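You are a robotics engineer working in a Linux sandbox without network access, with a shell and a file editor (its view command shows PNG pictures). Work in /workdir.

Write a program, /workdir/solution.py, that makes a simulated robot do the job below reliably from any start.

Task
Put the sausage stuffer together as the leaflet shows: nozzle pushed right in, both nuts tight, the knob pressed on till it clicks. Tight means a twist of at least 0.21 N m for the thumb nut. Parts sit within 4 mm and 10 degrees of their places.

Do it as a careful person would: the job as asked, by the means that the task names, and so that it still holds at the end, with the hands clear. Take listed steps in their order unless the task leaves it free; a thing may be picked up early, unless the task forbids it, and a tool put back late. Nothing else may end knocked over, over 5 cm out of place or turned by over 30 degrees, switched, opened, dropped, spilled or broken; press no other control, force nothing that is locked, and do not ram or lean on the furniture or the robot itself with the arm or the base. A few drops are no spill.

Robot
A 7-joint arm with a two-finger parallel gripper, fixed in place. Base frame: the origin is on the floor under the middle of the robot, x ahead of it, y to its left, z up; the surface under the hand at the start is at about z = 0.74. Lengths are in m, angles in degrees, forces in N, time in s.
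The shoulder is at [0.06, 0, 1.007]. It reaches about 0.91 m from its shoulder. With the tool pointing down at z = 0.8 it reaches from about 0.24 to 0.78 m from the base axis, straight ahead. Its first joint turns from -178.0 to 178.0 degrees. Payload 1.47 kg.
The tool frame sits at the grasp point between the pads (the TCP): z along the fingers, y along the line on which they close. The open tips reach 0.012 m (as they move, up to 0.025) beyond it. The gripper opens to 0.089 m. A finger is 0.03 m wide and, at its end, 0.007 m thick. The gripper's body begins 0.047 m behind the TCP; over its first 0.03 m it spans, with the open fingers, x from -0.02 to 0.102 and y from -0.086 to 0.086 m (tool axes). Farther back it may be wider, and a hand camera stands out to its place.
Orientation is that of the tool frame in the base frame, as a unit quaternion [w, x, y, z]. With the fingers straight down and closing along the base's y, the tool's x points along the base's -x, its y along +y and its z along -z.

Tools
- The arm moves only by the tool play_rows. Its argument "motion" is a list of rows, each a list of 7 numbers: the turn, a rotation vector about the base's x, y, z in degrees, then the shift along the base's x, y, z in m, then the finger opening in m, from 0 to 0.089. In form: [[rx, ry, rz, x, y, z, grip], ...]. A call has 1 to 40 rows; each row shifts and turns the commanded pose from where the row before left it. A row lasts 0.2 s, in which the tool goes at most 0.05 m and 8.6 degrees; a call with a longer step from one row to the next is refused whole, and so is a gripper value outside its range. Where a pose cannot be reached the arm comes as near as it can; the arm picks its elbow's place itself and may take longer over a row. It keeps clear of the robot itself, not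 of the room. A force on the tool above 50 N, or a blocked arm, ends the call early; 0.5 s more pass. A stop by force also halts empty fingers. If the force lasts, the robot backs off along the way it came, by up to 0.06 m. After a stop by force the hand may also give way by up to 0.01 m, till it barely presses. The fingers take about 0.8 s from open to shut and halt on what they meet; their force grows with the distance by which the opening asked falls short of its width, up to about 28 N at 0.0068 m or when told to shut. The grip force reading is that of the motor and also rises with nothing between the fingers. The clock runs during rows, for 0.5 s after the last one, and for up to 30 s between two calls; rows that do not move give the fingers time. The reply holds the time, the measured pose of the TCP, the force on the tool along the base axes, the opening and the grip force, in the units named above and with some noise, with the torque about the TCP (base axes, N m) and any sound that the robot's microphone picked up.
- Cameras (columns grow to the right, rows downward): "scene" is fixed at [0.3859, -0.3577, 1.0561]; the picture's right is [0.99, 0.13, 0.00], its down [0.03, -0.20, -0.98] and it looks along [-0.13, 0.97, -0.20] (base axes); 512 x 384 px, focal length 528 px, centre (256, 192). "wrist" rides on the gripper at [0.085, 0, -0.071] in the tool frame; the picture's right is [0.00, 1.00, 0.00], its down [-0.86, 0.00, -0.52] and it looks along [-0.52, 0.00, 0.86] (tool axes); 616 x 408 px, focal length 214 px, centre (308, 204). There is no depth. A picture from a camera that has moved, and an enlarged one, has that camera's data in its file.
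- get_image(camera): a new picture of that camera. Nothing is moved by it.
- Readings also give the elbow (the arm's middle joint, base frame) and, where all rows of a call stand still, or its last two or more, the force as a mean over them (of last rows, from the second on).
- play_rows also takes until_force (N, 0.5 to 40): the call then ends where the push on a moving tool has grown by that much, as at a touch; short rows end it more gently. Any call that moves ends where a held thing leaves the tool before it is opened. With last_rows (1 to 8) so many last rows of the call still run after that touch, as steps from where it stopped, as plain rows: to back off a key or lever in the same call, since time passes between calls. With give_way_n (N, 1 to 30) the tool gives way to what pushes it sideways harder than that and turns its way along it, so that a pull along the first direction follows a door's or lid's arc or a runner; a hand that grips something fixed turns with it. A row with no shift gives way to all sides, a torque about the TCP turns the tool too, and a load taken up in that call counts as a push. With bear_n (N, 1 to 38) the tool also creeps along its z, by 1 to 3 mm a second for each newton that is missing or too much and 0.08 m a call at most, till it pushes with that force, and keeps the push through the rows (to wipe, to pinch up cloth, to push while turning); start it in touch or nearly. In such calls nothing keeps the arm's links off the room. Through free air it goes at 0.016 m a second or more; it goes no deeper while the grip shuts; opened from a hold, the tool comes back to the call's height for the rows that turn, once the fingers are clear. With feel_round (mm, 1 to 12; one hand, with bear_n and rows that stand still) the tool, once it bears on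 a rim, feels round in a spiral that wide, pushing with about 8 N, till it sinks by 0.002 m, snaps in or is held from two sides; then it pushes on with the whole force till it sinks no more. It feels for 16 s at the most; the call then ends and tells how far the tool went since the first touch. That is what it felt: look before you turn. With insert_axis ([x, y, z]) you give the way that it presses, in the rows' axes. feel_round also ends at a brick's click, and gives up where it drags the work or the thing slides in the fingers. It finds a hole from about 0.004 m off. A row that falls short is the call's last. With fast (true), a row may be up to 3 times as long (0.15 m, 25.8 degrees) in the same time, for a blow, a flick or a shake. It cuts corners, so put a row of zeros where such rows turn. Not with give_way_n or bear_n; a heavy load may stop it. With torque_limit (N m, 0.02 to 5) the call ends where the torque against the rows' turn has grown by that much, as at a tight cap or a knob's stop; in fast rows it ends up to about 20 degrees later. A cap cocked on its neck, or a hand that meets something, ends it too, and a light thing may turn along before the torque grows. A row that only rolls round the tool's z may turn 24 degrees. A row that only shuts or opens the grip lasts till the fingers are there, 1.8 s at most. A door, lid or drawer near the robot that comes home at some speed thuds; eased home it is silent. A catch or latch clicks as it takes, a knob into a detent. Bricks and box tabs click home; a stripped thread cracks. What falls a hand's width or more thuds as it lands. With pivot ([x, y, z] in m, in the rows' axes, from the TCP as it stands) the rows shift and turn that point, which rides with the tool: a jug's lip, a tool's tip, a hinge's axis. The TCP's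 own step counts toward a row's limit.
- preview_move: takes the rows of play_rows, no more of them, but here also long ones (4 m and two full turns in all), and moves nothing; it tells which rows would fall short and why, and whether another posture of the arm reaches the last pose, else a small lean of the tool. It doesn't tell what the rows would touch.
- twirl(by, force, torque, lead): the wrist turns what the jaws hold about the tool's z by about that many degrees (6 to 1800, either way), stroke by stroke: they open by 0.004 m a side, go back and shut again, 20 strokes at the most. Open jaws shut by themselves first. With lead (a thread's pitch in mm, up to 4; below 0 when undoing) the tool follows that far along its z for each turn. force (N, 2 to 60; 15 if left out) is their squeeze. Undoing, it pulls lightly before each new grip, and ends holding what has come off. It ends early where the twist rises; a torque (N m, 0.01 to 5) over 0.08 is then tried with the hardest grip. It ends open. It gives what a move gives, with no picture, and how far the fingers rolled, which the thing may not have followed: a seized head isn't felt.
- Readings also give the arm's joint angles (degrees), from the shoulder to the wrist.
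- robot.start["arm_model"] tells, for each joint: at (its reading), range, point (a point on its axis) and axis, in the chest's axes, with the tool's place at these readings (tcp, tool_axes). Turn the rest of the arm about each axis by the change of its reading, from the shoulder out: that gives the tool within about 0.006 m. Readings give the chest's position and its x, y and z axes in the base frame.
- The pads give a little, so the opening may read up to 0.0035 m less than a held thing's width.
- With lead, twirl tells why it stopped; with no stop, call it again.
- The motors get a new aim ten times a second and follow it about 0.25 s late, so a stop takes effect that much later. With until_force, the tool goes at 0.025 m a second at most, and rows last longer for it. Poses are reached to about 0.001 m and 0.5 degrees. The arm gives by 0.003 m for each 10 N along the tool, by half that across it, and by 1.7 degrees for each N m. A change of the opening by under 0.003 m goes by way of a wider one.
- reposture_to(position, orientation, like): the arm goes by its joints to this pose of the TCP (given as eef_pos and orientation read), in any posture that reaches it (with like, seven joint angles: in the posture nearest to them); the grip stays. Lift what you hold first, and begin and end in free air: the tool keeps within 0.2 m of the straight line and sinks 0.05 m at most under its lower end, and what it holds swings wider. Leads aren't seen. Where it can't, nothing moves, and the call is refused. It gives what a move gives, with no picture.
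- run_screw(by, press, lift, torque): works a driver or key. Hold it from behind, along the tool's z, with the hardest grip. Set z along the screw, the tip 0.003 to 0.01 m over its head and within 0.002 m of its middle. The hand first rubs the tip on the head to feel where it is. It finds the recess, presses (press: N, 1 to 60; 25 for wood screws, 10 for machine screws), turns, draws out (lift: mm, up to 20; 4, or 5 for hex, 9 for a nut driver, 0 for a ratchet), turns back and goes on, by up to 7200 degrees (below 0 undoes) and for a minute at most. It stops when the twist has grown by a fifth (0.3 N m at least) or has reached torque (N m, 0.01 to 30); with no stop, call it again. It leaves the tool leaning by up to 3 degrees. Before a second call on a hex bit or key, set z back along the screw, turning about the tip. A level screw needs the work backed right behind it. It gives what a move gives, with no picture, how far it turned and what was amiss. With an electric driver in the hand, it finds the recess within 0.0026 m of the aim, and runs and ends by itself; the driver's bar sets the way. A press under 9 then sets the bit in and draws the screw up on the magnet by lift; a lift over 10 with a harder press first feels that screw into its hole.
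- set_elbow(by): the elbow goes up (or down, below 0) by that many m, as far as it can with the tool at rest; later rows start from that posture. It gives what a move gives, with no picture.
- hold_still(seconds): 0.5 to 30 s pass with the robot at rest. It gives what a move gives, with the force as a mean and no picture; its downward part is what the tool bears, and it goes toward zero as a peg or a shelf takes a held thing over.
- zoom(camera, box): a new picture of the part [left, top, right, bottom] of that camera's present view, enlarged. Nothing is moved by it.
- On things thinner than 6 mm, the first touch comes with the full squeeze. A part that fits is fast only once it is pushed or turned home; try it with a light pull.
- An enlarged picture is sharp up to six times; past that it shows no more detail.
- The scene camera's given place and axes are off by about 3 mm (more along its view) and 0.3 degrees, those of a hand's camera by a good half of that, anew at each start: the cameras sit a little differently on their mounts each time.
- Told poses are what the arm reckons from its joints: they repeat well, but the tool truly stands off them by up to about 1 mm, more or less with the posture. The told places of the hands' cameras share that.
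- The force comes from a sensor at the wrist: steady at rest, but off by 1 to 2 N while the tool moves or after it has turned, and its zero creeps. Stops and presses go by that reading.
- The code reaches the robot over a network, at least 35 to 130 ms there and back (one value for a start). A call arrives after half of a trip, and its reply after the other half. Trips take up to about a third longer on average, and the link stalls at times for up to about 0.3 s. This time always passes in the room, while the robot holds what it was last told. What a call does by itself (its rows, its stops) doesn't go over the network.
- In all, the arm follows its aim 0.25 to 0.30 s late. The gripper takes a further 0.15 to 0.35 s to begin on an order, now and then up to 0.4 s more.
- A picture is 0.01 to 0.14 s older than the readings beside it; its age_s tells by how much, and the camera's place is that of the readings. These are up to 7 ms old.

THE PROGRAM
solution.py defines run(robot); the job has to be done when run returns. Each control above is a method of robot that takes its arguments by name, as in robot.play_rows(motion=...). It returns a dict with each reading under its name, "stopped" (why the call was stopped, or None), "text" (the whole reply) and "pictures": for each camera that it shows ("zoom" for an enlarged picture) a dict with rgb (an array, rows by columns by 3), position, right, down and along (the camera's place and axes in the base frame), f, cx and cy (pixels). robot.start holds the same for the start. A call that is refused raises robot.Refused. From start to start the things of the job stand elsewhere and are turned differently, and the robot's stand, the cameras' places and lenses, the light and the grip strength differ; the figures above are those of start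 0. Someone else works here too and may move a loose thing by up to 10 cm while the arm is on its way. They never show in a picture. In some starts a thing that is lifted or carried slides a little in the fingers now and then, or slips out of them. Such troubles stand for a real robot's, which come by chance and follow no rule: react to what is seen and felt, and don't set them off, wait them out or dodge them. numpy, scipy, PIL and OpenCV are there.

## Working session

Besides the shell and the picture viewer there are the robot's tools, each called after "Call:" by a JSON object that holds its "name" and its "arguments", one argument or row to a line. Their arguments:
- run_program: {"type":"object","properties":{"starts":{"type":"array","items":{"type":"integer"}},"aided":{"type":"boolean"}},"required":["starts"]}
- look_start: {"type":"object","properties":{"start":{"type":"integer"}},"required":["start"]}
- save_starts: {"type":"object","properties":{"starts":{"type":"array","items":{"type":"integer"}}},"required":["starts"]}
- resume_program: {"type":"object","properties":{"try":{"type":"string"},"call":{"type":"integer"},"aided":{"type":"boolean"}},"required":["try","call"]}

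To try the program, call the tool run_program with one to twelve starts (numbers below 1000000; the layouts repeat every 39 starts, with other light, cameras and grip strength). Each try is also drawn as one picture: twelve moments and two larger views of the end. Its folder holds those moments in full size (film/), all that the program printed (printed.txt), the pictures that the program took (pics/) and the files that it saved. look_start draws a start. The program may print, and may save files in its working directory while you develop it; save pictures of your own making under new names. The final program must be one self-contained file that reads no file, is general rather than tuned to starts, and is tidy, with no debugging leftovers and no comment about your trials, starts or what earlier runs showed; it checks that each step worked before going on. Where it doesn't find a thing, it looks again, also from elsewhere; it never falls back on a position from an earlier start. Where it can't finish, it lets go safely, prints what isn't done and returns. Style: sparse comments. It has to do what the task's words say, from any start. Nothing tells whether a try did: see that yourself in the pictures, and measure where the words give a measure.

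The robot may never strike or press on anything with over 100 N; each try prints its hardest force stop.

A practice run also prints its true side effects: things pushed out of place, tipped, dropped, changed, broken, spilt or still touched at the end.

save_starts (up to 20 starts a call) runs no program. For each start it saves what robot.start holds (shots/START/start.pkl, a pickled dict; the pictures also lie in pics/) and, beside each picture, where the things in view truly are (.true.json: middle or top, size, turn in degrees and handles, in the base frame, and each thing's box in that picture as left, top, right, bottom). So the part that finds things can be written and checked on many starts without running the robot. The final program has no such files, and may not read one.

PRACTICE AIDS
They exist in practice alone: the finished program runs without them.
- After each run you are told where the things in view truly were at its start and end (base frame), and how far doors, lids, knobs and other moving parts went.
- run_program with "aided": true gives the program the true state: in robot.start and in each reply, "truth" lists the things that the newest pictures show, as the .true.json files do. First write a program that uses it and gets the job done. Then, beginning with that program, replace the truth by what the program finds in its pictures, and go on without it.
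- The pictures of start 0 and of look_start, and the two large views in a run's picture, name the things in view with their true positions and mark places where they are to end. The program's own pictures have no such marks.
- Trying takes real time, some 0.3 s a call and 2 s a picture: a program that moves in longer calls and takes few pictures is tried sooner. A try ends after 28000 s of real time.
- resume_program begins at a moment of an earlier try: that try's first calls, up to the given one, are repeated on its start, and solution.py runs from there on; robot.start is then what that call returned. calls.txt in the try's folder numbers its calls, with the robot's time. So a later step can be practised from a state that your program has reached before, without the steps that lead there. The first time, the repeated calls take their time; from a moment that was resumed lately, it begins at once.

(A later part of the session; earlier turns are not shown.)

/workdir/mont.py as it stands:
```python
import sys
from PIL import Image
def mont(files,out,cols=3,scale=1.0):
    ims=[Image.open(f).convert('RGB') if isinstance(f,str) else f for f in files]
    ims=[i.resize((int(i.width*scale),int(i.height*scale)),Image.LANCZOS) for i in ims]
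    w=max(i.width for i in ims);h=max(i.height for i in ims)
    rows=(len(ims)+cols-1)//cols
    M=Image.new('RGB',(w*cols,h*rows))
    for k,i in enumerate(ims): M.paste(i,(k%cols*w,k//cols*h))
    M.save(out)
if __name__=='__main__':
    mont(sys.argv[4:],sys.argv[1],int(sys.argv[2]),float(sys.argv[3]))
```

Call:
{"name": "run_program", "arguments": {
  "starts": [80,82,83,84,85,86,87,88,89,90,92,93],
  "aided": true
}}

```text
start 80: the program ran to its end; ended at 852 s after 257 calls; force stops 0; side effects: none; picture: runs/029_start80/film.png
truly, at the start (base frame, m): stuffer barrel middle [0.364, 0.25, 0.809], turned -61.0 degrees; stuffer nozzle middle [0.436, 0.46, 0.771], turned -90.0 degrees; stuffer piston middle [0.341, 0.121, 0.837], turned 174.0 degrees; stuffer crossbar middle [0.53, 0.016, 0.76], turned 154.0 degrees; stop ring middle [0.354, 0.326, 0.763], turned -158.0 degrees; thumb nut middle [0.403, 0.066, 0.763], turned -151.0 degrees; thumb nut middle [0.311, -0.009, 0.763], turned 57.0 degrees; palm knob middle [0.348, -0.118, 0.771], turned -175.0 degrees; stuffer frame middle [0.48, 0.19, 0.83], turned -90.0 degrees; long blue board middle [0.45, 0.19, 0.756], turned -90.0 degrees; sausage stuffer leaflet middle [0.72, 0.19, 0.873], turned -90.0 degrees
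truly, at the end (base frame, m): stuffer barrel middle [0.468, 0.19, 0.823], turned -90.0 degrees; stuffer nozzle middle [0.403, 0.189, 0.784], turned -88.0 degrees; stuffer piston middle [0.481, 0.19, 0.856], turned 175.0 degrees; stuffer crossbar middle [0.48, 0.191, 0.885], turned -90.0 degrees; stop ring middle [0.48, 0.19, 0.901], turned 168.0 degrees; thumb nut middle [0.48, 0.254, 0.901], turned -145.0 degrees; thumb nut middle [0.48, 0.126, 0.901], turned 78.0 degrees; palm knob middle [0.481, 0.19, 0.943], turned -129.0 degrees; stuffer frame middle [0.48, 0.19, 0.83], turned -90.0 degrees; long blue board middle [0.45, 0.19, 0.756], turned -90.0 degrees; sausage stuffer leaflet middle [0.72, 0.19, 0.873], turned -90.0 degrees
trying again: the stop ring is not where it was
The stuffer is put together.

start 82: the program ran to its end; ended at 879 s after 262 calls; force stops 0; side effects: none; picture: runs/029_start82/film.png
truly, at the start (base frame, m): stuffer barrel middle [0.275, 0.678, 0.809], turned -20.0 degrees; stuffer nozzle middle [0.124, 0.704, 0.771], turned -45.0 degrees; stuffer piston middle [0.219, 0.503, 0.837], turned -100.0 degrees; stuffer crossbar middle [0.569, 0.262, 0.76], turned -10.0 degrees; stop ring middle [0.322, 0.412, 0.763], turned -102.0 degrees; thumb nut middle [0.36, 0.325, 0.763], turned 81.0 degrees; thumb nut middle [0.431, 0.34, 0.763], turned 31.0 degrees; palm knob middle [0.447, 0.24, 0.771], turned 28.0 degrees; long blue board middle [0.325, 0.523, 0.756], turned -45.0 degrees; stuffer frame middle [0.346, 0.544, 0.83], turned -45.0 degrees
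truly, at the end (base frame, m): stuffer barrel middle [0.339, 0.536, 0.823], turned -43.0 degrees; stuffer nozzle middle [0.294, 0.488, 0.784], turned -42.0 degrees; stuffer piston middle [0.347, 0.545, 0.856], turned -114.0 degrees; stuffer crossbar middle [0.347, 0.545, 0.885], turned -45.0 degrees; stop ring middle [0.347, 0.544, 0.901], turned -56.0 degrees; thumb nut middle [0.392, 0.499, 0.901], turned 73.0 degrees; thumb nut middle [0.301, 0.59, 0.901], turned 41.0 degrees; palm knob middle [0.347, 0.545, 0.943], turned 57.0 degrees; stuffer frame middle [0.347, 0.544, 0.83], turned -45.0 degrees; long blue board middle [0.325, 0.523, 0.756], turned -45.0 degrees; sausage stuffer leaflet middle [0.516, 0.714, 0.873], turned -45.0 degrees
trying again: the knob is not where it was
The stuffer is put together.

start 83: the program ran to its end; ended at 836 s after 240 calls; force stops 0; side effects: none; picture: runs/029_start83/film.png
truly, at the start (base frame, m): stuffer barrel middle [0.674, 0.235, 0.809], turned -65.0 degrees; stuffer nozzle middle [0.586, 0.36, 0.771], turned -90.0 degrees; stuffer piston middle [0.467, 0.187, 0.837], turned -66.0 degrees; stuffer crossbar middle [0.666, -0.2, 0.76], turned 140.0 degrees; stop ring middle [0.476, -0.016, 0.763], turned -10.0 degrees; thumb nut middle [0.562, -0.04, 0.763], turned -143.0 degrees; thumb nut middle [0.504, -0.168, 0.763], turned 0.0 degrees; palm knob middle [0.485, -0.274, 0.771], turned -113.0 degrees
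truly, at the end (base frame, m): stuffer barrel middle [0.618, 0.091, 0.823], turned -90.0 degrees; stuffer nozzle middle [0.552, 0.091, 0.784], turned -89.0 degrees; stuffer piston middle [0.63, 0.091, 0.856], turned -80.0 degrees; stuffer crossbar middle [0.63, 0.091, 0.885], turned 90.0 degrees; stop ring middle [0.63, 0.091, 0.901], turned 5.0 degrees; thumb nut middle [0.629, 0.155, 0.901], turned -39.0 degrees; thumb nut middle [0.63, 0.027, 0.901], turned -9.0 degrees; palm knob middle [0.63, 0.091, 0.943], turned -68.0 degrees; stuffer frame middle [0.629, 0.091, 0.83], turned -90.0 degrees; long blue board middle [0.6, 0.09, 0.756], turned -90.0 degrees; sausage stuffer leaflet middle [0.876, 0.074, 0.873], turned -88.0 degrees
The stuffer is put together.

start 84: the program ran to its end; ended at 988 s after 299 calls; force stops 0; side effects: none; picture: runs/029_start84/film.png
truly, at the start (base frame, m): stuffer barrel middle [0.113, 0.461, 0.809], turned 66.0 degrees; stuffer nozzle middle [0.124, 0.634, 0.771], turned -45.0 degrees; stuffer piston middle [0.608, 0.369, 0.837], turned -12.0 degrees; stuffer crossbar middle [0.554, 0.256, 0.76], turned 145.0 degrees; stop ring middle [0.238, 0.467, 0.763], turned 30.0 degrees; thumb nut middle [0.338, 0.276, 0.763], turned 10.0 degrees; thumb nut middle [0.405, 0.248, 0.763], turned -64.0 degrees; palm knob middle [0.493, 0.114, 0.771], turned -89.0 degrees; stuffer frame middle [0.346, 0.474, 0.83], turned -45.0 degrees; long blue board middle [0.325, 0.453, 0.756], turned -45.0 degrees
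truly, at the end (base frame, m): stuffer barrel middle [0.339, 0.465, 0.823], turned -45.0 degrees; stuffer nozzle middle [0.292, 0.419, 0.784], turned -44.0 degrees; stuffer piston middle [0.347, 0.474, 0.856], turned 18.0 degrees; stuffer crossbar middle [0.347, 0.474, 0.885], turned 135.0 degrees; stop ring middle [0.348, 0.474, 0.901], turned -61.0 degrees; thumb nut middle [0.301, 0.519, 0.901], turned 0.0 degrees; thumb nut middle [0.392, 0.428, 0.901], turned -74.0 degrees; palm knob middle [0.347, 0.474, 0.943], turned -45.0 degrees; stuffer frame middle [0.347, 0.474, 0.83], turned -45.0 degrees; long blue board middle [0.325, 0.453, 0.756], turned -45.0 degrees; sausage stuffer leaflet middle [0.516, 0.643, 0.873], turned -45.0 degrees
The stuffer is put together.

start 85: the program ran to its end; ended at 855 s after 266 calls; force stops 0; side effects: none; picture: runs/029_start85/film.png
truly, at the start (base frame, m): stuffer barrel middle [0.137, 0.397, 0.809], turned 17.0 degrees; stuffer nozzle middle [0.054, 0.634, 0.771], turned -45.0 degrees; stuffer piston middle [0.258, 0.258, 0.837], turned 113.0 degrees; stuffer crossbar middle [0.513, 0.18, 0.76], turned 35.0 degrees; stop ring middle [0.293, 0.614, 0.763], turned 37.0 degrees; thumb nut middle [0.26, 0.358, 0.763], turned -123.0 degrees; thumb nut middle [0.325, 0.218, 0.763], turned 72.0 degrees; palm knob middle [0.358, 0.151, 0.771], turned -106.0 degrees; stuffer frame middle [0.276, 0.474, 0.83], turned -45.0 degrees; long blue board middle [0.255, 0.453, 0.756], turned -45.0 degrees; sausage stuffer leaflet middle [0.478, 0.623, 0.873], turned -47.0 degrees
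truly, at the end (base frame, m): stuffer barrel middle [0.267, 0.466, 0.823], turned -45.0 degrees; stuffer nozzle middle [0.221, 0.419, 0.784], turned -44.0 degrees; stuffer piston middle [0.276, 0.473, 0.856], turned 129.0 degrees; stuffer crossbar middle [0.276, 0.474, 0.885], turned 135.0 degrees; stop ring middle [0.276, 0.474, 0.901], turned 37.0 degrees; thumb nut middle [0.23, 0.519, 0.901], turned -96.0 degrees; thumb nut middle [0.321, 0.428, 0.901], turned 76.0 degrees; palm knob middle [0.276, 0.473, 0.943], turned -71.0 degrees; stuffer frame middle [0.276, 0.474, 0.83], turned -45.0 degrees; long blue board middle [0.255, 0.453, 0.756], turned -45.0 degrees; sausage stuffer leaflet middle [0.478, 0.623, 0.873], turned -47.0 degrees
The stuffer is put together.

start 86: the program ran to its end; ended at 978 s after 308 calls; force stops 0; side effects: none; picture: runs/029_start86/film.png
truly, at the start (base frame, m): stuffer barrel middle [0.132, 0.625, 0.809], turned 47.0 degrees; stuffer nozzle middle [0.018, 0.669, 0.771], turned -45.0 degrees; stuffer piston middle [0.423, 0.167, 0.837], turned 48.0 degrees; stuffer crossbar middle [0.398, 0.364, 0.76], turned 135.0 degrees; stop ring middle [0.209, 0.289, 0.763], turned 46.0 degrees; thumb nut middle [0.265, 0.305, 0.763], turned 70.0 degrees; thumb nut middle [0.314, 0.182, 0.763], turned 165.0 degrees; palm knob middle [0.37, 0.213, 0.771], turned 0.0 degrees; stuffer frame middle [0.24, 0.509, 0.83], turned -45.0 degrees; long blue board middle [0.219, 0.488, 0.756], turned -45.0 degrees; sausage stuffer leaflet middle [0.445, 0.647, 0.873], turned -45.0 degrees
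truly, at the end (base frame, m): stuffer barrel middle [0.232, 0.501, 0.823], turned -45.0 degrees; stuffer nozzle middle [0.186, 0.454, 0.784], turned -43.0 degrees; stuffer piston middle [0.241, 0.51, 0.856], turned 97.0 degrees; stuffer crossbar middle [0.241, 0.509, 0.885], turned 135.0 degrees; stop ring middle [0.241, 0.51, 0.901], turned 47.0 degrees; thumb nut middle [0.286, 0.464, 0.901], turned 68.0 degrees; thumb nut middle [0.195, 0.555, 0.901], turned 179.0 degrees; palm knob middle [0.241, 0.51, 0.943], turned 30.0 degrees; stuffer frame middle [0.24, 0.509, 0.83], turned -45.0 degrees; long blue board middle [0.219, 0.488, 0.756], turned -45.0 degrees; sausage stuffer leaflet middle [0.445, 0.647, 0.873], turned -45.0 degrees
trying again: the barrel is not where it was
trying again: the barrel does not sit right
The stuffer is put together.

start 87: the program ran to its end; ended at 1081 s after 382 calls; force stops 0; side effects: none; picture: runs/029_start87/film.png
truly, at the start (base frame, m): stuffer barrel middle [0.24, 0.572, 0.809], turned -20.0 degrees; stuffer nozzle middle [0.089, 0.598, 0.771], turned -45.0 degrees; stuffer piston middle [0.206, 0.308, 0.837], turned -148.0 degrees; stuffer crossbar middle [0.474, 0.332, 0.76], turned 76.0 degrees; stop ring middle [0.245, 0.35, 0.763], turned 147.0 degrees; thumb nut middle [0.26, 0.247, 0.763], turned 176.0 degrees; thumb nut middle [0.359, 0.226, 0.763], turned -3.0 degrees; palm knob middle [0.411, 0.093, 0.771], turned -50.0 degrees; stuffer frame middle [0.311, 0.438, 0.83], turned -45.0 degrees; long blue board middle [0.29, 0.417, 0.756], turned -45.0 degrees
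truly, at the end (base frame, m): stuffer barrel middle [0.303, 0.43, 0.823], turned -46.0 degrees; stuffer nozzle middle [0.256, 0.384, 0.784], turned -44.0 degrees; stuffer piston middle [0.311, 0.438, 0.856], turned -148.0 degrees; stuffer crossbar middle [0.311, 0.438, 0.885], turned 135.0 degrees; stop ring middle [0.311, 0.438, 0.901], turned 92.0 degrees; thumb nut middle [0.356, 0.393, 0.901], turned 160.0 degrees; thumb nut middle [0.266, 0.483, 0.901], turned 11.0 degrees; palm knob middle [0.311, 0.438, 0.943], turned -9.0 degrees; stuffer frame middle [0.311, 0.438, 0.83], turned -45.0 degrees; long blue board middle [0.29, 0.417, 0.756], turned -45.0 degrees; sausage stuffer leaflet middle [0.481, 0.608, 0.873], turned -45.0 degrees
trying again: the part slipped out of the fingers
trying again: the second nut is not where it was
The stuffer is put together.

start 88: the program ran to its end; ended at 837 s after 253 calls; force stops 0; side effects: none; picture: runs/029_start88/film.png
truly, at the start (base frame, m): stuffer barrel middle [0.524, 0.285, 0.809], turned -65.0 degrees; stuffer nozzle middle [0.436, 0.41, 0.771], turned -90.0 degrees; stuffer piston middle [0.463, -0.059, 0.837], turned -82.0 degrees; stuffer crossbar middle [0.315, -0.047, 0.76], turned -80.0 degrees; stop ring middle [0.585, 0.18, 0.763], turned -155.0 degrees; thumb nut middle [0.39, -0.01, 0.763], turned -90.0 degrees; thumb nut middle [0.404, -0.055, 0.763], turned -80.0 degrees; palm knob middle [0.414, -0.147, 0.771], turned -108.0 degrees; stuffer frame middle [0.48, 0.14, 0.83], turned -90.0 degrees; long blue board middle [0.45, 0.14, 0.756], turned -90.0 degrees
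truly, at the end (base frame, m): stuffer barrel middle [0.468, 0.141, 0.823], turned -90.0 degrees; stuffer nozzle middle [0.402, 0.141, 0.784], turned -89.0 degrees; stuffer piston middle [0.48, 0.14, 0.856], turned -53.0 degrees; stuffer crossbar middle [0.48, 0.14, 0.885], turned -90.0 degrees; stop ring middle [0.48, 0.141, 0.901], turned -171.0 degrees; thumb nut middle [0.48, 0.076, 0.901], turned -56.0 degrees; thumb nut middle [0.48, 0.204, 0.901], turned -63.0 degrees; palm knob middle [0.48, 0.14, 0.943], turned -64.0 degrees; stuffer frame middle [0.48, 0.14, 0.83], turned -90.0 degrees; long blue board middle [0.45, 0.14, 0.756], turned -90.0 degrees; sausage stuffer leaflet middle [0.72, 0.127, 0.873], turned -90.0 degrees
The stuffer is put together.

start 89: the program ran to its end; ended at 787 s after 233 calls; force stops 0; side effects: none; picture: runs/029_start89/film.png
truly, at the start (base frame, m): stuffer barrel middle [0.295, 0.167, 0.809], turned -85.0 degrees; stuffer nozzle middle [0.386, 0.36, 0.771], turned -90.0 degrees; stuffer piston middle [0.454, -0.067, 0.837], turned -170.0 degrees; stuffer crossbar middle [0.453, -0.225, 0.76], turned 150.0 degrees; stop ring middle [0.253, 0.028, 0.763], turned 90.0 degrees; thumb nut middle [0.3, -0.092, 0.763], turned 107.0 degrees; thumb nut middle [0.32, -0.161, 0.763], turned 6.0 degrees; palm knob middle [0.298, -0.252, 0.771], turned 30.0 degrees; stuffer frame middle [0.43, 0.09, 0.83], turned -90.0 degrees; long blue board middle [0.4, 0.09, 0.756], turned -90.0 degrees
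truly, at the end (base frame, m): stuffer barrel middle [0.418, 0.091, 0.823], turned -90.0 degrees; stuffer nozzle middle [0.353, 0.091, 0.784], turned -89.0 degrees; stuffer piston middle [0.431, 0.091, 0.856], turned -140.0 degrees; stuffer crossbar middle [0.43, 0.09, 0.885], turned -90.0 degrees; stop ring middle [0.431, 0.091, 0.901], turned 107.0 degrees; thumb nut middle [0.43, 0.026, 0.901], turned 115.0 degrees; thumb nut middle [0.43, 0.154, 0.901], turned 39.0 degrees; palm knob middle [0.431, 0.091, 0.943], turned 90.0 degrees; stuffer frame middle [0.43, 0.09, 0.83], turned -90.0 degrees; long blue board middle [0.4, 0.09, 0.756], turned -90.0 degrees; sausage stuffer leaflet middle [0.68, 0.078, 0.873], turned -91.0 degrees
The stuffer is put together.

start 90: the program ran to its end; ended at 581 s after 193 calls; force stops 0; side effects: none; picture: runs/029_start90/film.png
truly, at the start (base frame, m): stuffer barrel middle [0.308, -0.003, 0.809], turned -162.0 degrees; stuffer nozzle middle [0.436, 0.31, 0.771], turned -90.0 degrees; stuffer piston middle [0.315, -0.118, 0.837], turned -109.0 degrees; stuffer crossbar middle [0.513, -0.213, 0.76], turned 174.0 degrees; stop ring middle [0.306, 0.219, 0.763], turned 159.0 degrees; thumb nut middle [0.379, -0.13, 0.763], turned -176.0 degrees; thumb nut middle [0.314, -0.185, 0.763], turned 155.0 degrees; palm knob middle [0.353, -0.259, 0.771], turned 116.0 degrees; stuffer frame middle [0.48, 0.04, 0.83], turned -90.0 degrees; long blue board middle [0.45, 0.04, 0.756], turned -90.0 degrees; sausage stuffer leaflet middle [0.72, 0.04, 0.873], turned -90.0 degrees
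truly, at the end (base frame, m): stuffer barrel middle [0.469, 0.04, 0.823], turned -90.0 degrees; stuffer nozzle middle [0.403, 0.04, 0.785], turned -88.0 degrees; stuffer piston middle [0.624, -0.019, 0.822], turned -88.0 degrees; stuffer crossbar middle [0.513, -0.213, 0.76], turned 174.0 degrees; stop ring middle [0.306, 0.219, 0.763], turned 159.0 degrees; thumb nut middle [0.379, -0.13, 0.763], turned -176.0 degrees; thumb nut middle [0.314, -0.185, 0.763], turned 155.0 degrees; palm knob middle [0.353, -0.259, 0.771], turned 116.0 degrees; sausage stuffer leaflet middle [0.72, 0.04, 0.873], turned -90.0 degrees; stuffer frame middle [0.48, 0.04, 0.83], turned -90.0 degrees; long blue board middle [0.45, 0.04, 0.756], turned -90.0 degrees
trying again: the part slipped out of the fingers
Stopped: not to be seen: piston. Not done: piston in the barrel, crossbar on the posts, first nut tight, second nut tight, stop ring on the rod, knob clicked on

start 92: the program ran to its end; ended at 1264 s after 426 calls; force stops 0; side effects: none; picture: runs/029_start92/film.png
truly, at the start (base frame, m): stuffer barrel middle [0.136, 0.424, 0.809], turned 136.0 degrees; stuffer nozzle middle [0.089, 0.598, 0.771], turned -45.0 degrees; stuffer piston middle [0.23, 0.383, 0.837], turned -19.0 degrees; stuffer crossbar middle [0.456, 0.292, 0.76], turned -74.0 degrees; stop ring middle [0.461, 0.409, 0.763], turned 166.0 degrees; thumb nut middle [0.297, 0.296, 0.763], turned 100.0 degrees; thumb nut middle [0.428, 0.206, 0.763], turned 53.0 degrees; palm knob middle [0.458, 0.141, 0.771], turned -121.0 degrees; stuffer frame middle [0.311, 0.438, 0.83], turned -45.0 degrees; long blue board middle [0.29, 0.417, 0.756], turned -45.0 degrees; sausage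 stuffer leaflet middle [0.495, 0.601, 0.873], turned -46.0 degrees
truly, at the end (base frame, m): stuffer barrel middle [0.304, 0.432, 0.823], turned -45.0 degrees; stuffer nozzle middle [0.258, 0.386, 0.784], turned -46.0 degrees; stuffer piston middle [0.313, 0.44, 0.856], turned -20.0 degrees; stuffer crossbar middle [0.312, 0.44, 0.885], turned -45.0 degrees; stop ring middle [0.313, 0.44, 0.901], turned 180.0 degrees; thumb nut middle [0.267, 0.485, 0.901], turned 84.0 degrees; thumb nut middle [0.358, 0.394, 0.901], turned 56.0 degrees; palm knob middle [0.313, 0.44, 0.943], turned -77.0 degrees; stuffer frame middle [0.312, 0.44, 0.83], turned -45.0 degrees; long blue board middle [0.29, 0.417, 0.756], turned -45.0 degrees; sausage stuffer leaflet middle [0.495, 0.601, 0.873], turned -46.0 degrees
trying again: the part slipped out of the fingers
trying again: the barrel does not sit right
trying again: the nozzle is not to be seen in its place
trying again: the second nut is not where it was
The stuffer is put together.

start 93: the program ran to its end; ended at 986 s after 309 calls; force stops 0; side effects: none; picture: runs/029_start93/film.png
truly, at the start (base frame, m): stuffer barrel middle [0.181, 0.409, 0.809], turned 5.0 degrees; stuffer nozzle middle [0.124, 0.634, 0.771], turned -45.0 degrees; stuffer piston middle [0.263, 0.325, 0.837], turned 115.0 degrees; stuffer crossbar middle [0.564, 0.267, 0.76], turned -84.0 degrees; stop ring middle [0.288, 0.411, 0.763], turned -16.0 degrees; thumb nut middle [0.31, 0.26, 0.763], turned -140.0 degrees; thumb nut middle [0.383, 0.187, 0.763], turned -59.0 degrees; palm knob middle [0.428, 0.151, 0.771], turned 45.0 degrees; stuffer frame middle [0.346, 0.474, 0.83], turned -45.0 degrees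; long blue board middle [0.325, 0.453, 0.756], turned -45.0 degrees
truly, at the end (base frame, m): stuffer barrel middle [0.338, 0.464, 0.823], turned -48.0 degrees; stuffer nozzle middle [0.271, 0.402, 0.765], turned -47.0 degrees; stuffer piston middle [0.346, 0.473, 0.856], turned 111.0 degrees; stuffer crossbar middle [0.347, 0.473, 0.885], turned -45.0 degrees; stop ring middle [0.328, 0.501, 0.901], turned -116.0 degrees; thumb nut middle [0.301, 0.519, 0.901], turned -139.0 degrees; thumb nut middle [0.392, 0.428, 0.901], turned -71.0 degrees; palm knob middle [0.428, 0.151, 0.771], turned 45.0 degrees; stuffer frame middle [0.346, 0.473, 0.83], turned -45.0 degrees; sausage stuffer leaflet middle [0.516, 0.643, 0.873], turned -45.0 degrees; long blue board middle [0.325, 0.453, 0.756], turned -45.0 degrees
trying again: the stop ring is not to be seen in its place
Stopped: not to be seen: stop ring. Not done: stop ring on the rod, knob clicked on
```

```bash
cd /workdir; awk '/STEP barrel/,/STEP piston/' runs/029_start93/log.txt | cut -c1-230 | tail -75
```

```text
   short barrel 0.0
  #62 grip<release<carry t=165/534 p=[0.347, 0.4736, 0.8596] F=[0.0, 0.0, 0.0] g=0.0772 q=[54, 22, 6, 106, -3, 52, -83] 
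  #63 nudge<release<carry t=167/535 p=[0.3468, 0.473, 0.9097] F=[-0.1, 0.2, 0.3] g=0.0772 q=[53, 19, 6, 103, -3, 59, -83] 
  #64 go<travel<views_round t=169/537 p=[0.3396, 0.4658, 0.9747] F=[0.0, -0.2, 0.2] g=0.0772 q=[50, 14, 10, 98, -3, 68, -108] 
  #65 grip<views_round<verify t=170/538 p=[0.3396, 0.4658, 0.9747] F=[0.2, -0.2, 0.3] g=0.0884 q=[50, 14, 10, 98, -3, 68, -108] 
  #66 pic wrist f=607 look<views_round<verify
  #67 go<travel<views_round t=177/544 p=[0.3393, 0.4662, 0.975] F=[0.3, -0.1, 0.8] g=0.0884 q=[68, 14, -10, 99, 2, 68, 109] 
  #68 pic wrist f=667 look<views_round<verify
   @ frame assembly 0.78 0.69 c=[347.  473.8 830.5] tilt=0.0 yaw=-45.2 ERR=[ 1.  -0.2  0.5] true tilt=0 yaw=-45.0
   verify barrel [-0.1 -0.2 -0.8] [ 1.1 -0.5 -1.1] 0.66
   @ barrel verified c=[339.7 465.6 821.9] tilt=0.2 yaw=-46.0 ERR=[ 0.7  0.6 -1.1] true tilt=0 yaw=-45.0
   @ barrel seated c=[339.8 465.5 823. ] tilt=0.0 yaw=-45.7 ERR=[0.8 0.5 0. ] true tilt=0 yaw=-45.0
STEP nozzle pushed in
  #69 go<travel<take t=186/567 p=[0.2627, 0.3246, 0.9655] F=[0.5, -0.4, 0.9] g=0.0316 q=[70, -17, -11, 134, -4, 62, 1] 
  #70 pic wrist f=725 look<refit<take
   @ piston refit 0.83 moved 0.2 c=[263.3 325.2 837.5] tilt=0.0 yaw=0.0 ERR=[0.3 0.2 0.5] true tilt=0 yaw=115.0
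  #71 pic wrist f=214 look<check_surroundings<take
  #72 take<carry<park t=188/571 p=[0.2627, 0.3247, 0.9658] F=[0.7, -0.3, 0.7] g=0.0316 q=[70, -17, -11, 134, -4, 62, 1] 
  #73 feel<take<carry t=192/574 p=[0.2634, 0.3245, 0.8912] F=[-0.2, 0.2, -0.3] g=0.0316 q=[70, -11, -11, 142, -3, 49, 0] 
  #74 grip<take<carry t=194/576 p=[0.2633, 0.3245, 0.8911] F=[-0.1, 0.3, -0.4] g=0.0119 q=[70, -11, -11, 142, -3, 49, 0] 
  #75 pic wrist f=322 look<look_at_load<take
   @ piston gripped, 134 edges c=[263.5 325.1 837.5] tilt=0.1 yaw=0.0 ERR=[ 0.5  0.1 -0.5] true tilt=0 yaw=115.0
  #76 nudge<lift<carry t=195/579 p=[0.2631, 0.3241, 0.9212] F=[-0.2, 0.2, -0.8] g=0.0119 q=[69, -14, -11, 139, -3, 54, 1] 
  #77 pic wrist f=322 look<look_at_load<check_hold
   hold piston 0.9 [-0. -0.  0.] [ 0.  0. -0.]
   @ piston held c=[263.3 324.7 867.6] tilt=0.1 yaw=0.0 ERR=[ 0.3 -0.3  0.6] true tilt=0 yaw=115.0
  #78 go<travel<insert t=202/594 p=[0.3862, 0.3032, 0.9065] F=[0.0, 0.4, -0.7] g=0.0119 q=[60, 0, -17, 128, 0, 52, -2] 
  #79 pic wrist f=324 look<look_at_load<check_hold
   hold piston 0.86 [-0. -0.  0.] [ 0. -0.  0.]
   @ piston held c=[386.6 303.8 852.9] tilt=0.2 yaw=-15.3 ERR=[ 0.6 -0.2 -0.1] true tilt=0 yaw=100.0
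  #80 place_exactly<insert<carry t=203/597 p=[0.3858, 0.3034, 0.9016] F=[-0.1, 0.1, -1.0] g=0.0119 q=[60, 0, -17, 128, 0, 52, -2] 
  #81 feel<slide_in<insert t=205/600 p=[0.3859, 0.304, 0.8913] F=[0.0, -0.4, 0.4] g=0.0119 q=[60, 1, -17, 129, 1, 50, -2] stopped in row 9: the force on the tool changed by as much as was aske
   short piston 0.2
  #82 grip<release<carry t=206/602 p=[0.3859, 0.304, 0.8913] F=[0.3, -0.2, -0.2] g=0.032 q=[60, 1, -17, 129, 1, 50, -2] 
  #83 nudge<release<carry t=208/604 p=[0.3857, 0.303, 0.9607] F=[0.0, -0.1, -0.4] g=0.032 q=[59, -4, -16, 123, -1, 61, 0] 
  #84 pic wrist f=707 look<refit<settle
   @ piston refit 0.79 moved 0.4 c=[386.  304.3 837.5] tilt=0.0 yaw=-15.2 ERR=[0.  0.3 0.5] true tilt=0 yaw=100.0
  #85 go<travel<take t=215/611 p=[0.1192, 0.6285, 0.8301] F=[-0.8, 0.2, -0.8] g=0.032 q=[77, 35, 12, 94, -19, 46, -126] 
  #86 grip<take<carry t=216/612 p=[0.1192, 0.6287, 0.8304] F=[-0.8, -0.1, -1.3] g=0.0347 q=[77, 35, 12, 94, -19, 45, -126] 
  #87 pic wrist f=656 look<refit<take
   @ nozzle refit 0.91 moved 0.9 c=[124.6 632.9 770.6] tilt=89.0 yaw=-45.2 ERR=[-0.4 -0.1 -0.4] true tilt=90 yaw=-45.0
  #88 pic wrist f=214 look<check_surroundings<take
  #89 go<travel<take t=220/617 p=[0.1201, 0.6283, 0.8274] F=[-1.2, -0.1, -0.5] g=0.0347 q=[75, 40, 13, 84, -10, 57, -134] 
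  #90 pic wrist f=647 look<refit<take
   @ nozzle refit 0.82 moved 0.3 c=[124.6 632.6 770.7] tilt=90.0 yaw=-45.3 ERR=[-0.4 -0.4 -0.3] true tilt=90 yaw=-45.0
  #91 take<carry<bring t=221/620 p=[0.1248, 0.6329, 0.8269] F=[-1.4, -0.3, -1.2] g=0.0388 q=[75, 41, 13, 82, -10, 58, -134] 
  #92 feel<take<carry t=224/622 p=[0.1248, 0.6325, 0.7815] F=[0.3, 0.3, 0.7] g=0.0388 q=[75, 45, 13, 84, -12, 53, -134] 
  #93 grip<take<carry t=226/624 p=[0.1244, 0.6327, 0.7817] F=[-0.6, 0.7, 0.6] g=0.019 q=[75, 45, 13, 83, -12, 53, -134] 
  #94 pic wrist f=440 look<look_at_load<take
   @ nozzle gripped, 67 edges c=[124.4 632.7 770.7] tilt=90.0 yaw=-45.6 ERR=[-0.6 -0.3 -0.3] true tilt=90 yaw=-45.0
  #95 nudge<lift<carry t=227/628 p=[0.1247, 0.6322, 0.8114] F=[0.4, 0.2, -0.2] g=0.019 q=[74, 43, 14, 83, -11, 56, -134] 
  #96 pic wrist f=440 look<look_at_load<check_hold
   hold nozzle 0.99 [-0.  0. -0.] [-0.  0.  0.]
   @ nozzle held c=[124.7 632.2 800.4] tilt=89.9 yaw=-45.6 ERR=[-0.3 -0.8 -0.6] true tilt=90 yaw=-45.0
  #97 go<travel<insert t=236/652 p=[0.2682, 0.3957, 0.799] F=[0.4, -0.1, 0.4] g=0.019 q=[50, 12, 12, 133, -5, 35, -158] 
  #98 pic wrist f=440 look<look_at_load<check_hold
   hold nozzle 0.99 [-0.  0.  0.] [ 0.  0. -0.]
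   @ nozzle held c=[268.2 395.7 788. ] tilt=90.0 yaw=-46.0 ERR=[-0.8 -0.3 -1. ] true tilt=90 yaw=-45.0
  #99 pic wrist f=558 look<insert<carry
   @ barrel as base c=[339.7 465.3 823. ] tilt=0.0 yaw=-45.7 ERR=[0.7 0.3 0. ] true tilt=0 yaw=-45.0
  #100 place_exactly<insert<carry t=237/656 p=[0.2762, 0.4032, 0.7993] F=[0.4, 0.1, 0.4] g=0.019 q=[50, 14, 12, 131, -5, 36, -158] 
  #101 place_exactly<insert<carry t=238/657 p=[0.277, 0.4037, 0.7991] F=[0.4, -0.1, 0.1] g=0.019 q=[50, 14, 12, 131, -5, 36, -158] 
  #102 feel<slide_in<insert t=244/669 p=[0.2924, 0.4202, 0.7982] F=[0.2, 0.1, -1.4] g=0.019 q=[52, 17, 9, 126, -5, 38, -160] stopped in row 27: the force on the tool changed by as much as was ask
   short nozzle -0.6
  #103 grip<release<carry t=245/672 p=[0.2924, 0.4201, 0.799] F=[0.1, 0.1, -0.1] g=0.0289 q=[52, 17, 9, 126, -4, 37, -160] 
  #104 nudge<release<carry t=246/674 p=[0.2927, 0.4197, 0.8401] F=[-0.2, -0.4, 0.1] g=0.0289 q=[51, 12, 10, 125, -3, 43, -161] 
  #105 go<travel<views_round t=250/676 p=[0.2976, 0.4236, 0.9761] F=[0.0, 0.3, 0.4] g=0.0289 q=[49, 3, 12, 113, -1, 65, -110] 
  #106 grip<views_round<verify t=251/677 p=[0.2976, 0.4237, 0.9762] F=[0.1, 0.4, 0.6] g=0.0884 q=[49, 2, 12, 113, -1, 65, -110] 
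  #107 pic wrist f=861 look<views_round<verify
  #108 go<travel<views_round t=258/684 p=[0.2977, 0.4241, 0.9763] F=[0.9, 0.0, 1.2] g=0.0884 q=[51, 3, 10, 112, 0, 65, 110] 
  #109 pic wrist f=1144 look<views_round<verify
   @ frame assembly 0.80 0.22 c=[346.9 473.3 830.5] tilt=0.0 yaw=-45.3 ERR=[ 0.9 -0.7  0.5] true tilt=0 yaw=-45.0
   verify nozzle [ 2.3 -2.4  0.4] [-0.6 -0.5 -0.1] 0.77
   @ nozzle verified c=[291.9 418.2 785.4] tilt=93.3 yaw=-45.4 ERR=[-1.1 -1.8  0.4] true tilt=93 yaw=-45.0
STEP piston in the barrel
```

```bash
cd /workdir; awk '/STEP stop ring/,0' runs/029_start93/log.txt | cut -c1-230 | head -70
```

```text
STEP stop ring on the rod
  #234 go<travel<take t=804/1407 p=[0.2864, 0.4088, 0.8174] F=[-0.1, -0.2, -0.8] g=0.0405 q=[60, 9, 1, 137, -7, 25, -157] 
  #235 pic wrist f=1286 look<refit<take
   @ stop ring refit 0.59 moved 0.2 c=[287.8 410.5 762.9] tilt=0.0 yaw=-0.0 ERR=[-0.2 -0.5 -0.1] true tilt=0 yaw=-16.0
  #236 pic wrist f=214 look<check_surroundings<take
  #237 take<carry<bring t=806/1411 p=[0.2875, 0.4096, 0.8176] F=[-0.2, 0.0, -0.7] g=0.0405 q=[60, 9, 1, 137, -7, 25, -157] 
  #238 feel<take<carry t=809/1413 p=[0.287, 0.4092, 0.7838] F=[-0.2, 0.0, 0.3] g=0.0405 q=[60, 14, 1, 138, -9, 19, -155] 
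  #239 grip<take<carry t=810/1415 p=[0.2868, 0.4093, 0.7838] F=[-0.4, 0.2, 0.0] g=0.0235 q=[60, 14, 1, 138, -9, 19, -155] 
  #240 pic wrist f=850 look<look_at_load<take
   @ stop ring gripped, 17 edges c=[287.9 410.4 762.9] tilt=0.0 yaw=0.0 ERR=[-0.1 -0.6 -0.1] true tilt=0 yaw=-16.0
  #241 nudge<lift<carry t=812/1419 p=[0.2867, 0.4095, 0.812] F=[-1.0, 0.8, -9.4] g=0.0235 q=[60, 10, 2, 137, -8, 24, -156] 
  #242 pic wrist f=850 look<look_at_load<check_hold
   hold stop ring 0.95 [-0.1 -1.7  0. ] [ 2.9  0.  15.5]
   @ stop ring held c=[287.5 410.2 775.3] tilt=1.6 yaw=-0.0 ERR=[ -0.5  -0.8 -14.7] true tilt=15 yaw=-19.0
  #243 go<travel<insert t=820/1441 p=[0.3468, 0.4729, 0.9996] F=[-0.1, 0.0, 0.3] g=0.0228 q=[63, 17, -2, 90, -8, 76, -70] 
  #244 pic wrist f=946 look<look_at_load<check_hold
   hold stop ring 0.74 [-0.  -8.6  0. ] [-6.9  0.1 -3.2]
   @ stop ring held c=[350.4 469.4 967. ] tilt=8.5 yaw=-91.3 ERR=[  3.4  -2.6 -10. ] true tilt=27 yaw=-119.0
  #245 pic wrist f=711 look<insert<carry
   @ piston as base c=[347.4 472.3 855.5] tilt=0.0 yaw=-1.0 ERR=[ 0.4  0.3 -0.5] true tilt=0 yaw=110.0
  #246 place_exactly<insert<carry t=822/1445 p=[0.3468, 0.4724, 0.9846] F=[0.8, -0.4, 0.6] g=0.0228 q=[60, 15, -1, 95, 1, 70, -75] 
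  #247 feel<slide_in<insert t=824/1448 p=[0.3473, 0.4729, 0.9764] F=[-0.6, 0.2, 0.5] g=0.0228 q=[59, 15, -1, 96, 0, 68, -75] stopped in row 8: the force on the tool changed by as much as was aske
   short stop ring 42.5
  #248 slide_in<insert<carry t=829/1457 p=[0.3496, 0.4687, 0.9606] F=[-0.5, -0.3, 1.0] g=0.0228 q=[59, 16, 0, 98, 0, 66, -75] stopped in row 2: it sank and bears again, or is held from two sides;  the tool went since the first tou
  #249 feel<slide_in<insert t=830/1459 p=[0.3505, 0.4691, 0.9604] F=[0.7, -0.5, 0.9] g=0.0228 q=[59, 15, 0, 99, 0, 65, -75] stopped in row 4: the force on the tool changed by as much as was aske
   short stop ring 26.5
  #250 slide_in<insert<carry t=847/1495 p=[0.3482, 0.4685, 0.9604] F=[4.7, -4.3, 9.3] g=0.0228 q=[57, 15, 2, 100, -1, 64, -73]  the tool went since the first touch: [-0.0026, -0.0004, 0.0001]
  #251 feel<slide_in<insert t=849/1497 p=[0.3491, 0.4691, 0.9604] F=[0.3, -1.1, 1.8] g=0.0228 q=[57, 15, 2, 99, -1, 65, -74] stopped in row 4: the force on the tool changed by as much as was aske
   short stop ring 26.5
  #252 pic wrist f=938 look<look_at_load<check_hold
   hold stop ring 0.8 [-0.  -6.7  0. ] [-5.9 -0.1 -1.2]
   @ stop ring held c=[353.3 465.5 928.6] tilt=7.7 yaw=-92.1 ERR=[ 5.3 -5.5 -9.4] true tilt=35 yaw=-121.0
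  #253 nudge<lift<insert t=850/1500 p=[0.3481, 0.4695, 0.9893] F=[-0.1, -0.3, 0.1] g=0.0228 q=[57, 14, 2, 96, -1, 69, -74] 
  #254 pic wrist f=940 look<look_at_load<check_hold
   hold stop ring 0.7 [-0.1 -8.   0. ] [-3.9 -0.1  0.1]
   @ stop ring held c=[354.1 463.9 957.2] tilt=15.7 yaw=-93.0 ERR=[ 7.1 -7.1 -9.8] true tilt=35 yaw=-121.0
  #255 pic wrist f=687 look<insert<carry
   @ piston as base c=[347.1 473.  855.5] tilt=0.0 yaw=-1.0 ERR=[ 0.1 -0.  -0.5] true tilt=0 yaw=110.0
  #256 place_exactly<insert<carry t=852/1504 p=[0.3471, 0.4726, 0.9843] F=[0.0, -0.4, 0.4] g=0.0228 q=[50, 13, 3, 99, 15, 66, -87] 
  #257 place_exactly<insert<carry t=853/1505 p=[0.348, 0.4731, 0.9852] F=[-0.4, -0.5, 0.0] g=0.0228 q=[50, 14, 3, 99, 15, 66, -86] 
  #258 feel<slide_in<insert t=856/1510 p=[0.3475, 0.4739, 0.9708] F=[-0.4, 2.0, 1.1] g=0.0228 q=[50, 14, 4, 101, 16, 64, -87] stopped in row 11: the force on the tool changed by as much as was ask
   short stop ring 36.8
  #259 slide_in<insert<carry t=863/1529 p=[0.3461, 0.4814, 0.9639] F=[-0.2, 1.1, 0.9] g=0.0228 q=[50, 15, 4, 100, 16, 63, -87] stopped in row 2: it sank and bears again, or is held from two sides;  the tool went since the first to
  #260 feel<slide_in<insert t=864/1533 p=[0.3461, 0.4827, 0.9629] F=[-0.8, 2.8, 0.8] g=0.0228 q=[50, 15, 4, 100, 16, 62, -87] stopped in row 5: the force on the tool changed by as much as was aske
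   short stop ring 28.9
  #261 slide_in<insert<carry t=869/1544 p=[0.3435, 0.4844, 0.9282] F=[-0.6, 0.7, 1.3] g=0.0228 q=[50, 18, 5, 103, 16, 58, -87] stopped in row 2: it sank and bears again, or is held from two sides;  the tool went since the first to
  #262 feel<slide_in<insert t=870/1545 p=[0.3435, 0.4844, 0.9282] F=[-0.1, 0.2, 0.7] g=0.0228 q=[50, 18, 5, 103, 16, 58, -87] 
   short stop ring -5.8
  #263 grip<release<carry t=871/1546 p=[0.3434, 0.4844, 0.9281] F=[0.0, 0.2, -0.3] g=0.0401 q=[50, 18, 5, 103, 16, 58, -87] 
  #264 nudge<release<carry t=872/1547 p=[0.3435, 0.4846, 0.9459] F=[0.1, -0.4, -0.1] g=0.0401 q=[49, 16, 5, 101, 15, 61, -86] 
  #265 go<travel<views_round t=875/1549 p=[0.3428, 0.4847, 0.9837] F=[-0.3, -0.4, -0.3] g=0.0401 q=[52, 17, 10, 92, -3, 71, -108] 
  #266 grip<views_round<verify t=876/1550 p=[0.3428, 0.4846, 0.9837] F=[-0.3, -0.2, -0.4] g=0.0877 q=[52, 17, 10, 92, -3, 71, -108] 
  #267 pic wrist f=938 look<views_round<verify
  #268 go<travel<views_round t=883/1555 p=[0.3426, 0.4848, 0.9833] F=[0.3, -0.7, -0.2] g=0.0877 q=[72, 18, -14, 92, 5, 71, 107] 
  #269 pic wrist f=1038 look<views_round<verify
   verify stop ring [-2.5  4.1 -0.3] [-1.4  2.4 46.2] 0.16
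   @ stop ring verified c=[346.4 475.7 947.1] tilt=4.8 yaw=-91.2 ERR=[ 18.4 -25.3  46.1] true tilt=0 yaw=-116.0
  #270 nudge<withdraw<attempt t=885/1557 p=[0.3421, 0.4846, 1.0591] F=[0.5, -0.2, 0.4] g=0.0877 q=[70, 17, -14, 80, 4, 83, 108] 
  #271 go<travel<overlook t=889/1560 p=[0.4709, 0.2482, 1.0497] F=[0.0, 0.0, 0.1] g=0.0877 q=[58, -13, -26, 120, -3, 57, -12] 
  #272 pic wrist f=322 look<locate<attempt
  #273 go<travel<overlook t=893/1564 p=[0.2949, 0.4251, 1.05] F=[0.3, -0.4, 0.2] g=0.0877 q=[72, -10, -8, 118, -8, 57, 22] 
  #274 pic wrist f=322 look<locate<attempt
  #275 go<travel<overlook t=897/1568 p=[0.1182, 0.6026, 1.0494] F=[0.4, -0.6, 0.2] g=0.0877 q=[84, 16, 5, 86, -13, 67, 48] 
  #276 pic wrist f=321 look<locate<attempt
   @ stop ring candidate 0.95 c=[328.5 500.7 900.9] tilt=0.0 yaw=0.0 ERR=[ 0.5 -0.3 -0.1] true tilt=0 yaw=-116.0
  #277 go<travel<views_round t=903/1576 p=[0.3288, 0.5011, 0.9838] F=[0.2, -0.7, 0.4] g=0.0877 q=[70, 19, -10, 90, 3, 72, 78] 
  #278 pic wrist f=993 look<views_round<study
  #279 go<travel<views_round t=908/1581 p=[0.3289, 0.5014, 0.9838] F=[0.5, -0.2, -0.1] g=0.0877 q=[54, 19, 10, 91, -3, 71, -78] 
  #280 pic wrist f=1162 look<views_round<study
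   @ stop ring studied 0.00 none
```

```bash
cd /workdir; awk '/STEP piston/,0' runs/029_start90/log.txt | cut -c1-200 | grep -v "go<travel\|grip<views" | head -70; ls runs/029_start90/film | head -20
```

```text
STEP piston in the barrel
  #80 raise_elbow<travel<take t=218/569 p=[0.4107, 0.0407, 0.9752] F=[4.8, 0.9, 0.4] g=0.088 q=[-22, -26, 25, 138, 12, 66, 100]  out of reach, approached as far as the arm can: row 1
  #82 pic wrist f=722 look<refit<take
   @ piston refit 0.77 moved 0.2 c=[ 314.8 -117.8  837.5] tilt=0.0 yaw=-0.0 ERR=[-0.2  0.2  0.5] true tilt=0 yaw=-109.0
  #83 pic wrist f=214 look<check_surroundings<take
  #84 take<carry<bring t=222/577 p=[0.3146, -0.1175, 0.9661] F=[7.5, 1.1, 0.5] g=0.0315 q=[-16, -39, -7, 150, -5, 68, 10] 
  #85 feel<take<carry t=227/580 p=[0.3146, -0.1174, 0.8916] F=[0.0, 0.1, 0.4] g=0.0315 q=[-17, -33, -8, 160, -6, 54, 10] 
  #86 grip<take<carry t=228/582 p=[0.3147, -0.1175, 0.8917] F=[0.2, 0.0, 0.4] g=0.0115 q=[-17, -33, -8, 160, -6, 54, 10] 
  #87 pic wrist f=328 look<look_at_load<take
   @ piston gripped, 134 edges c=[ 314.9 -117.7  837.5] tilt=0.1 yaw=-0.0 ERR=[-0.1  0.3 -0.5] true tilt=0 yaw=-109.0
  #88 nudge<lift<carry t=230/585 p=[0.3149, -0.1181, 0.9216] F=[0.0, 0.1, -1.0] g=0.0115 q=[-17, -36, -8, 156, -5, 60, 10] 
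  #89 pic wrist f=328 look<look_at_load<check_hold
   hold piston 0.92 [0. 0. 0.] [-0.  0.  0.]
   @ piston held c=[ 315.1 -118.3  867.4] tilt=0.1 yaw=-0.0 ERR=[ 0.1 -0.3  0.4] true tilt=0 yaw=-109.0
  #91 grip<withdraw<attempt t=240/606 p=[0.5401, 0.0319, 1.0366] F=[0.1, 0.3, -0.1] g=0.012 q=[0, 1, 4, 105, 0, 75, 6] 
  #92 nudge<withdraw<attempt t=241/607 p=[0.5398, 0.032, 1.0567] F=[0.5, 0.2, -0.1] g=0.012 q=[0, 0, 4, 102, 0, 78, 6] 
  #94 pic wrist f=324 look<locate<attempt
  #96 pic wrist f=323 look<locate<attempt
  #98 pic wrist f=324 look<locate<attempt
   @ piston candidate 0.40 c=[634.6  -8.5 782.5] tilt=86.3 yaw=100.2 ERR=[ 10.6  10.5 -39.5] true tilt=54 yaw=-88.0
  #99 raise_elbow<travel<views_round t=284/724 p=[0.4087, 0.2917, 1.0494] F=[0.5, 0.5, 0.1] g=0.012 q=[19, -15, 23, 121, -5, 61, 44]  out of reach, approached as far as the arm can: row 1
  #102 pic wrist f=467 look<views_round<study
  #104 pic wrist f=468 look<views_round<study
   @ piston studied 0.34 c=[626.2  10.7 837.5] tilt=26.0 yaw=169.6 ERR=[ 2.2 29.7 15.5] true tilt=54 yaw=-88.0
   @ piston candidate 0.40 c=[634.7  -8.9 782.9] tilt=86.1 yaw=99.9 ERR=[ 10.7  10.1 -39.1] true tilt=54 yaw=-88.0
   @ piston candidate 0.39 c=[274.4 287.6 761.9] tilt=98.4 yaw=-4.2 ERR=[-349.6  306.6  -60.1] true tilt=54 yaw=-88.0
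  #106 pic wrist f=658 look<views_round<study
  #107 raise_elbow<travel<views_round t=307/749 p=[0.2743, 0.288, 0.9753] F=[-4.3, 0.3, 0.1] g=0.088 q=[45, -22, 7, 137, 3, 65, -83]  out of reach, approached as far as the arm can: row 1
  #109 pic wrist f=538 look<views_round<study
   @ piston studied 0.36 c=[288.4 294.9 765.3] tilt=110.2 yaw=173.8 ERR=[-335.6  313.9  -56.7] true tilt=54 yaw=-88.0
   @ piston candidate 0.37 c=[ 302.3 -102.7  772.8] tilt=96.1 yaw=-177.3 ERR=[-321.7  -83.7  -49.2] true tilt=54 yaw=-88.0
  #110 raise_elbow<travel<views_round t=316/759 p=[0.274, 0.2879, 0.9748] F=[0.4, 0.5, 0.1] g=0.088 q=[32, -23, 19, 137, 8, 65, 72]  out of reach, approached as far as the arm can: row 1
  #112 pic wrist f=482 look<views_round<study
  #114 pic wrist f=560 look<views_round<study
   @ piston studied 0.36 c=[ 295.3 -115.3  766.1] tilt=107.8 yaw=-179.1 ERR=[-328.7  -96.3  -55.9] true tilt=54 yaw=-88.0
   @ piston candidate 0.37 c=[595.6  13.3 833.9] tilt=22.1 yaw=-60.7 ERR=[-28.4  32.3  11.9] true tilt=54 yaw=-88.0
  #115 raise_elbow<travel<views_round t=331/775 p=[0.3029, -0.1029, 0.9748] F=[-0.6, 0.3, 0.1] g=0.088 q=[-9, -44, -12, 152, -8, 72, -72]  out of reach, approached as far as the arm can: row 1
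  #117 pic wrist f=402 look<views_round<study
  #119 pic wrist f=403 look<views_round<study
   @ piston studied 0.27 c=[613.7  -4.9 833.5] tilt=21.9 yaw=-9.7 ERR=[-10.3  14.1  11.5] true tilt=54 yaw=-88.0
   @ piston candidate 0.34 c=[453.1 536.2 755.8] tilt=101.3 yaw=96.6 ERR=[-170.9  555.2  -66.2] true tilt=54 yaw=-88.0
  #121 pic wrist f=535 look<views_round<study
  #123 pic wrist f=661 look<views_round<study
   @ piston studied 0.12 c=[416.  524.1 758.6] tilt=92.6 yaw=58.6 ERR=[-208.   543.1  -63.4] true tilt=54 yaw=-88.0
  #124 raise_elbow<travel<overlook t=360/805 p=[0.4415, 0.5202, 0.9752] F=[-4.2, 0.2, 0.0] g=0.088 q=[44, 38, 16, 64, -10, 80, -75]  out of reach, approached as far as the arm can: row 1
  #126 pic wrist f=236 look<locate<attempt
  #128 pic wrist f=236 look<locate<attempt
  #130 pic wrist f=236 look<locate<attempt
  #132 pic wrist f=236 look<locate<attempt
   @ piston candidate 0.49 c=[624.3 -19.2 822.1] tilt=54.3 yaw=91.3 ERR=[ 0.3 -0.2  0.1] true tilt=54 yaw=-88.0
  #133 raise_elbow<travel<views_round t=405/911 p=[0.4081, -0.258, 0.9999] F=[-0.9, 1.4, 0.3] g=0.088 q=[10, -6, -52, 116, 9, 74, -114]  out of reach, approached as far as the arm can: row 1
  #134 raise_elbow<travel<views_round t=406/912 p=[0.4081, -0.258, 0.9999] F=[-0.9, 1.5, 0.3] g=0.088 q=[10, -6, -52, 116, 9, 74, -114]  out of reach, approached as far as the arm can: row 1
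  #135 raise_elbow<travel<views_round t=407/913 p=[0.4081, -0.258, 0.9999] F=[-0.8, 1.4, 0.4] g=0.088 q=[10, -6, -52, 116, 9, 74, -114]  out of reach, approached as far as the arm can: row 1
  #136 raise_elbow<travel<views_round t=408/914 p=[0.4081, -0.258, 0.9999] F=[-0.9, 1.4, 0.2] g=0.088 q=[10, -6, -52, 116, 9, 74, -114]  out of reach, approached as far as the arm can: row 1
  #138 pic wrist f=422 look<views_round<study
  #139 raise_elbow<travel<views_round t=414/920 p=[0.6243, -0.0195, 0.9752] F=[-1.0, 0.1, 0.1] g=0.088 q=[12, 19, -17, 92, 6, 70, -84]  out of reach, approached as far as the arm can: row 1
  #141 pic wrist f=416 look<views_round<study
   @ piston studied 0.48 c=[629.6 -16.  819.6] tilt=59.7 yaw=95.6 ERR=[ 5.6  3.  -2.4] true tilt=54 yaw=-88.0
   @ piston candidate 0.42 c=[622.   61.8 760.7] tilt=93.5 yaw=178.5 ERR=[ -2.   80.8 -61.3] true tilt=54 yaw=-88.0
  #142 raise_elbow<travel<views_round t=423/930 p=[0.6243, -0.0195, 0.9747] F=[-1.3, 0.1, 0.2] g=0.088 q=[8, 18, -11, 92, 4, 70, 77]  out of reach, approached as far as the arm can: row 1
  #144 pic wrist f=505 look<views_round<study
  #146 pic wrist f=488 look<views_round<study
   @ piston studied 0.34 c=[622.3  69.7 823.5] tilt=0.0 yaw=-0.0 ERR=[-1.7 88.7  1.5] true tilt=54 yaw=-88.0
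   @ piston candidate 0.38 c=[623.7  57.9 757.6] tilt=102.3 yaw=7.1 ERR=[ -0.3  76.9 -64.4] true tilt=54 yaw=-88.0
   @ piston candidate 0.38 c=[620.8 108.9 763.4] tilt=97.1 yaw=2.8 ERR=[ -3.2 127.9 -58.6] true tilt=54 yaw=-88.0
  #148 pic wrist f=484 look<views_round<study
  #150 pic wrist f=517 look<views_round<study
   @ piston studied 0.34 c=[629.   82.6 822.9] tilt=0.5 yaw=-0.0 ERR=[  5.  101.6   0.9] true tilt=54 yaw=-88.0
   @ piston candidate 0.37 c=[623.7 -87.7 759. ] tilt=98.7 yaw=3.7 ERR=[ -0.3 -68.7 -63. ] true tilt=54 yaw=-88.0
  #152 pic wrist f=488 look<views_round<study
00_0s.png
01_21s.png
02_86s.png
03_110s.png
04_132s.png
05_156s.png
06_208s.png
07_253s.png
08_327s.png
09_405s.png
10_515s.png
11_581s.png
```

```bash
cd /workdir; cat show.py; python3 show.py tmp/a.png 2 1 029_start90:102,104,138,141; sed -n '/#89 pic/,/#92/p' runs/029_start90/log.txt | cut -c1-300
```

```text
import sys,pickle,glob
from PIL import Image
from mont import mont
# show.py out cols scale run:num,num ...
ims=[]
for a in sys.argv[4:]:
    r,ns=a.split(':')
    for n in ns.split(','):
        f=sorted(glob.glob(f'runs/{r}/v*.pkl'))[int(n)] if n[0]=='-' else f'runs/{r}/v{int(n):03d}.pkl'
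        ims.append(Image.fromarray(pickle.load(open(f,'rb'))['pic']['rgb']))
mont(ims,sys.argv[1],int(sys.argv[2]),float(sys.argv[3]))
  #89 pic wrist f=328 look<look_at_load<check_hold
   hold piston 0.92 [0. 0. 0.] [-0.  0.  0.]
   @ piston held c=[ 315.1 -118.3  867.4] tilt=0.1 yaw=-0.0 ERR=[ 0.1 -0.3  0.4] true tilt=0 yaw=-109.0
  #90 go<travel<insert t=239/604 p=[0.5402, 0.0314, 1.0371] F=[0.8, 0.2, 0.4] g=0.0 q=[0, 0, 4, 105, 0, 75, 6] stopped in row 28: the held thing left the tool; the commanded pose is
  #91 grip<withdraw<attempt t=240/606 p=[0.5401, 0.0319, 1.0366] F=[0.1, 0.3, -0.1] g=0.012 q=[0, 1, 4, 105, 0, 75, 6] 
  #92 nudge<withdraw<attempt t=241/607 p=[0.5398, 0.032, 1.0567] F=[0.5, 0.2, -0.1] g=0.012 q=[0, 0, 4, 102, 0, 78, 6] 
```

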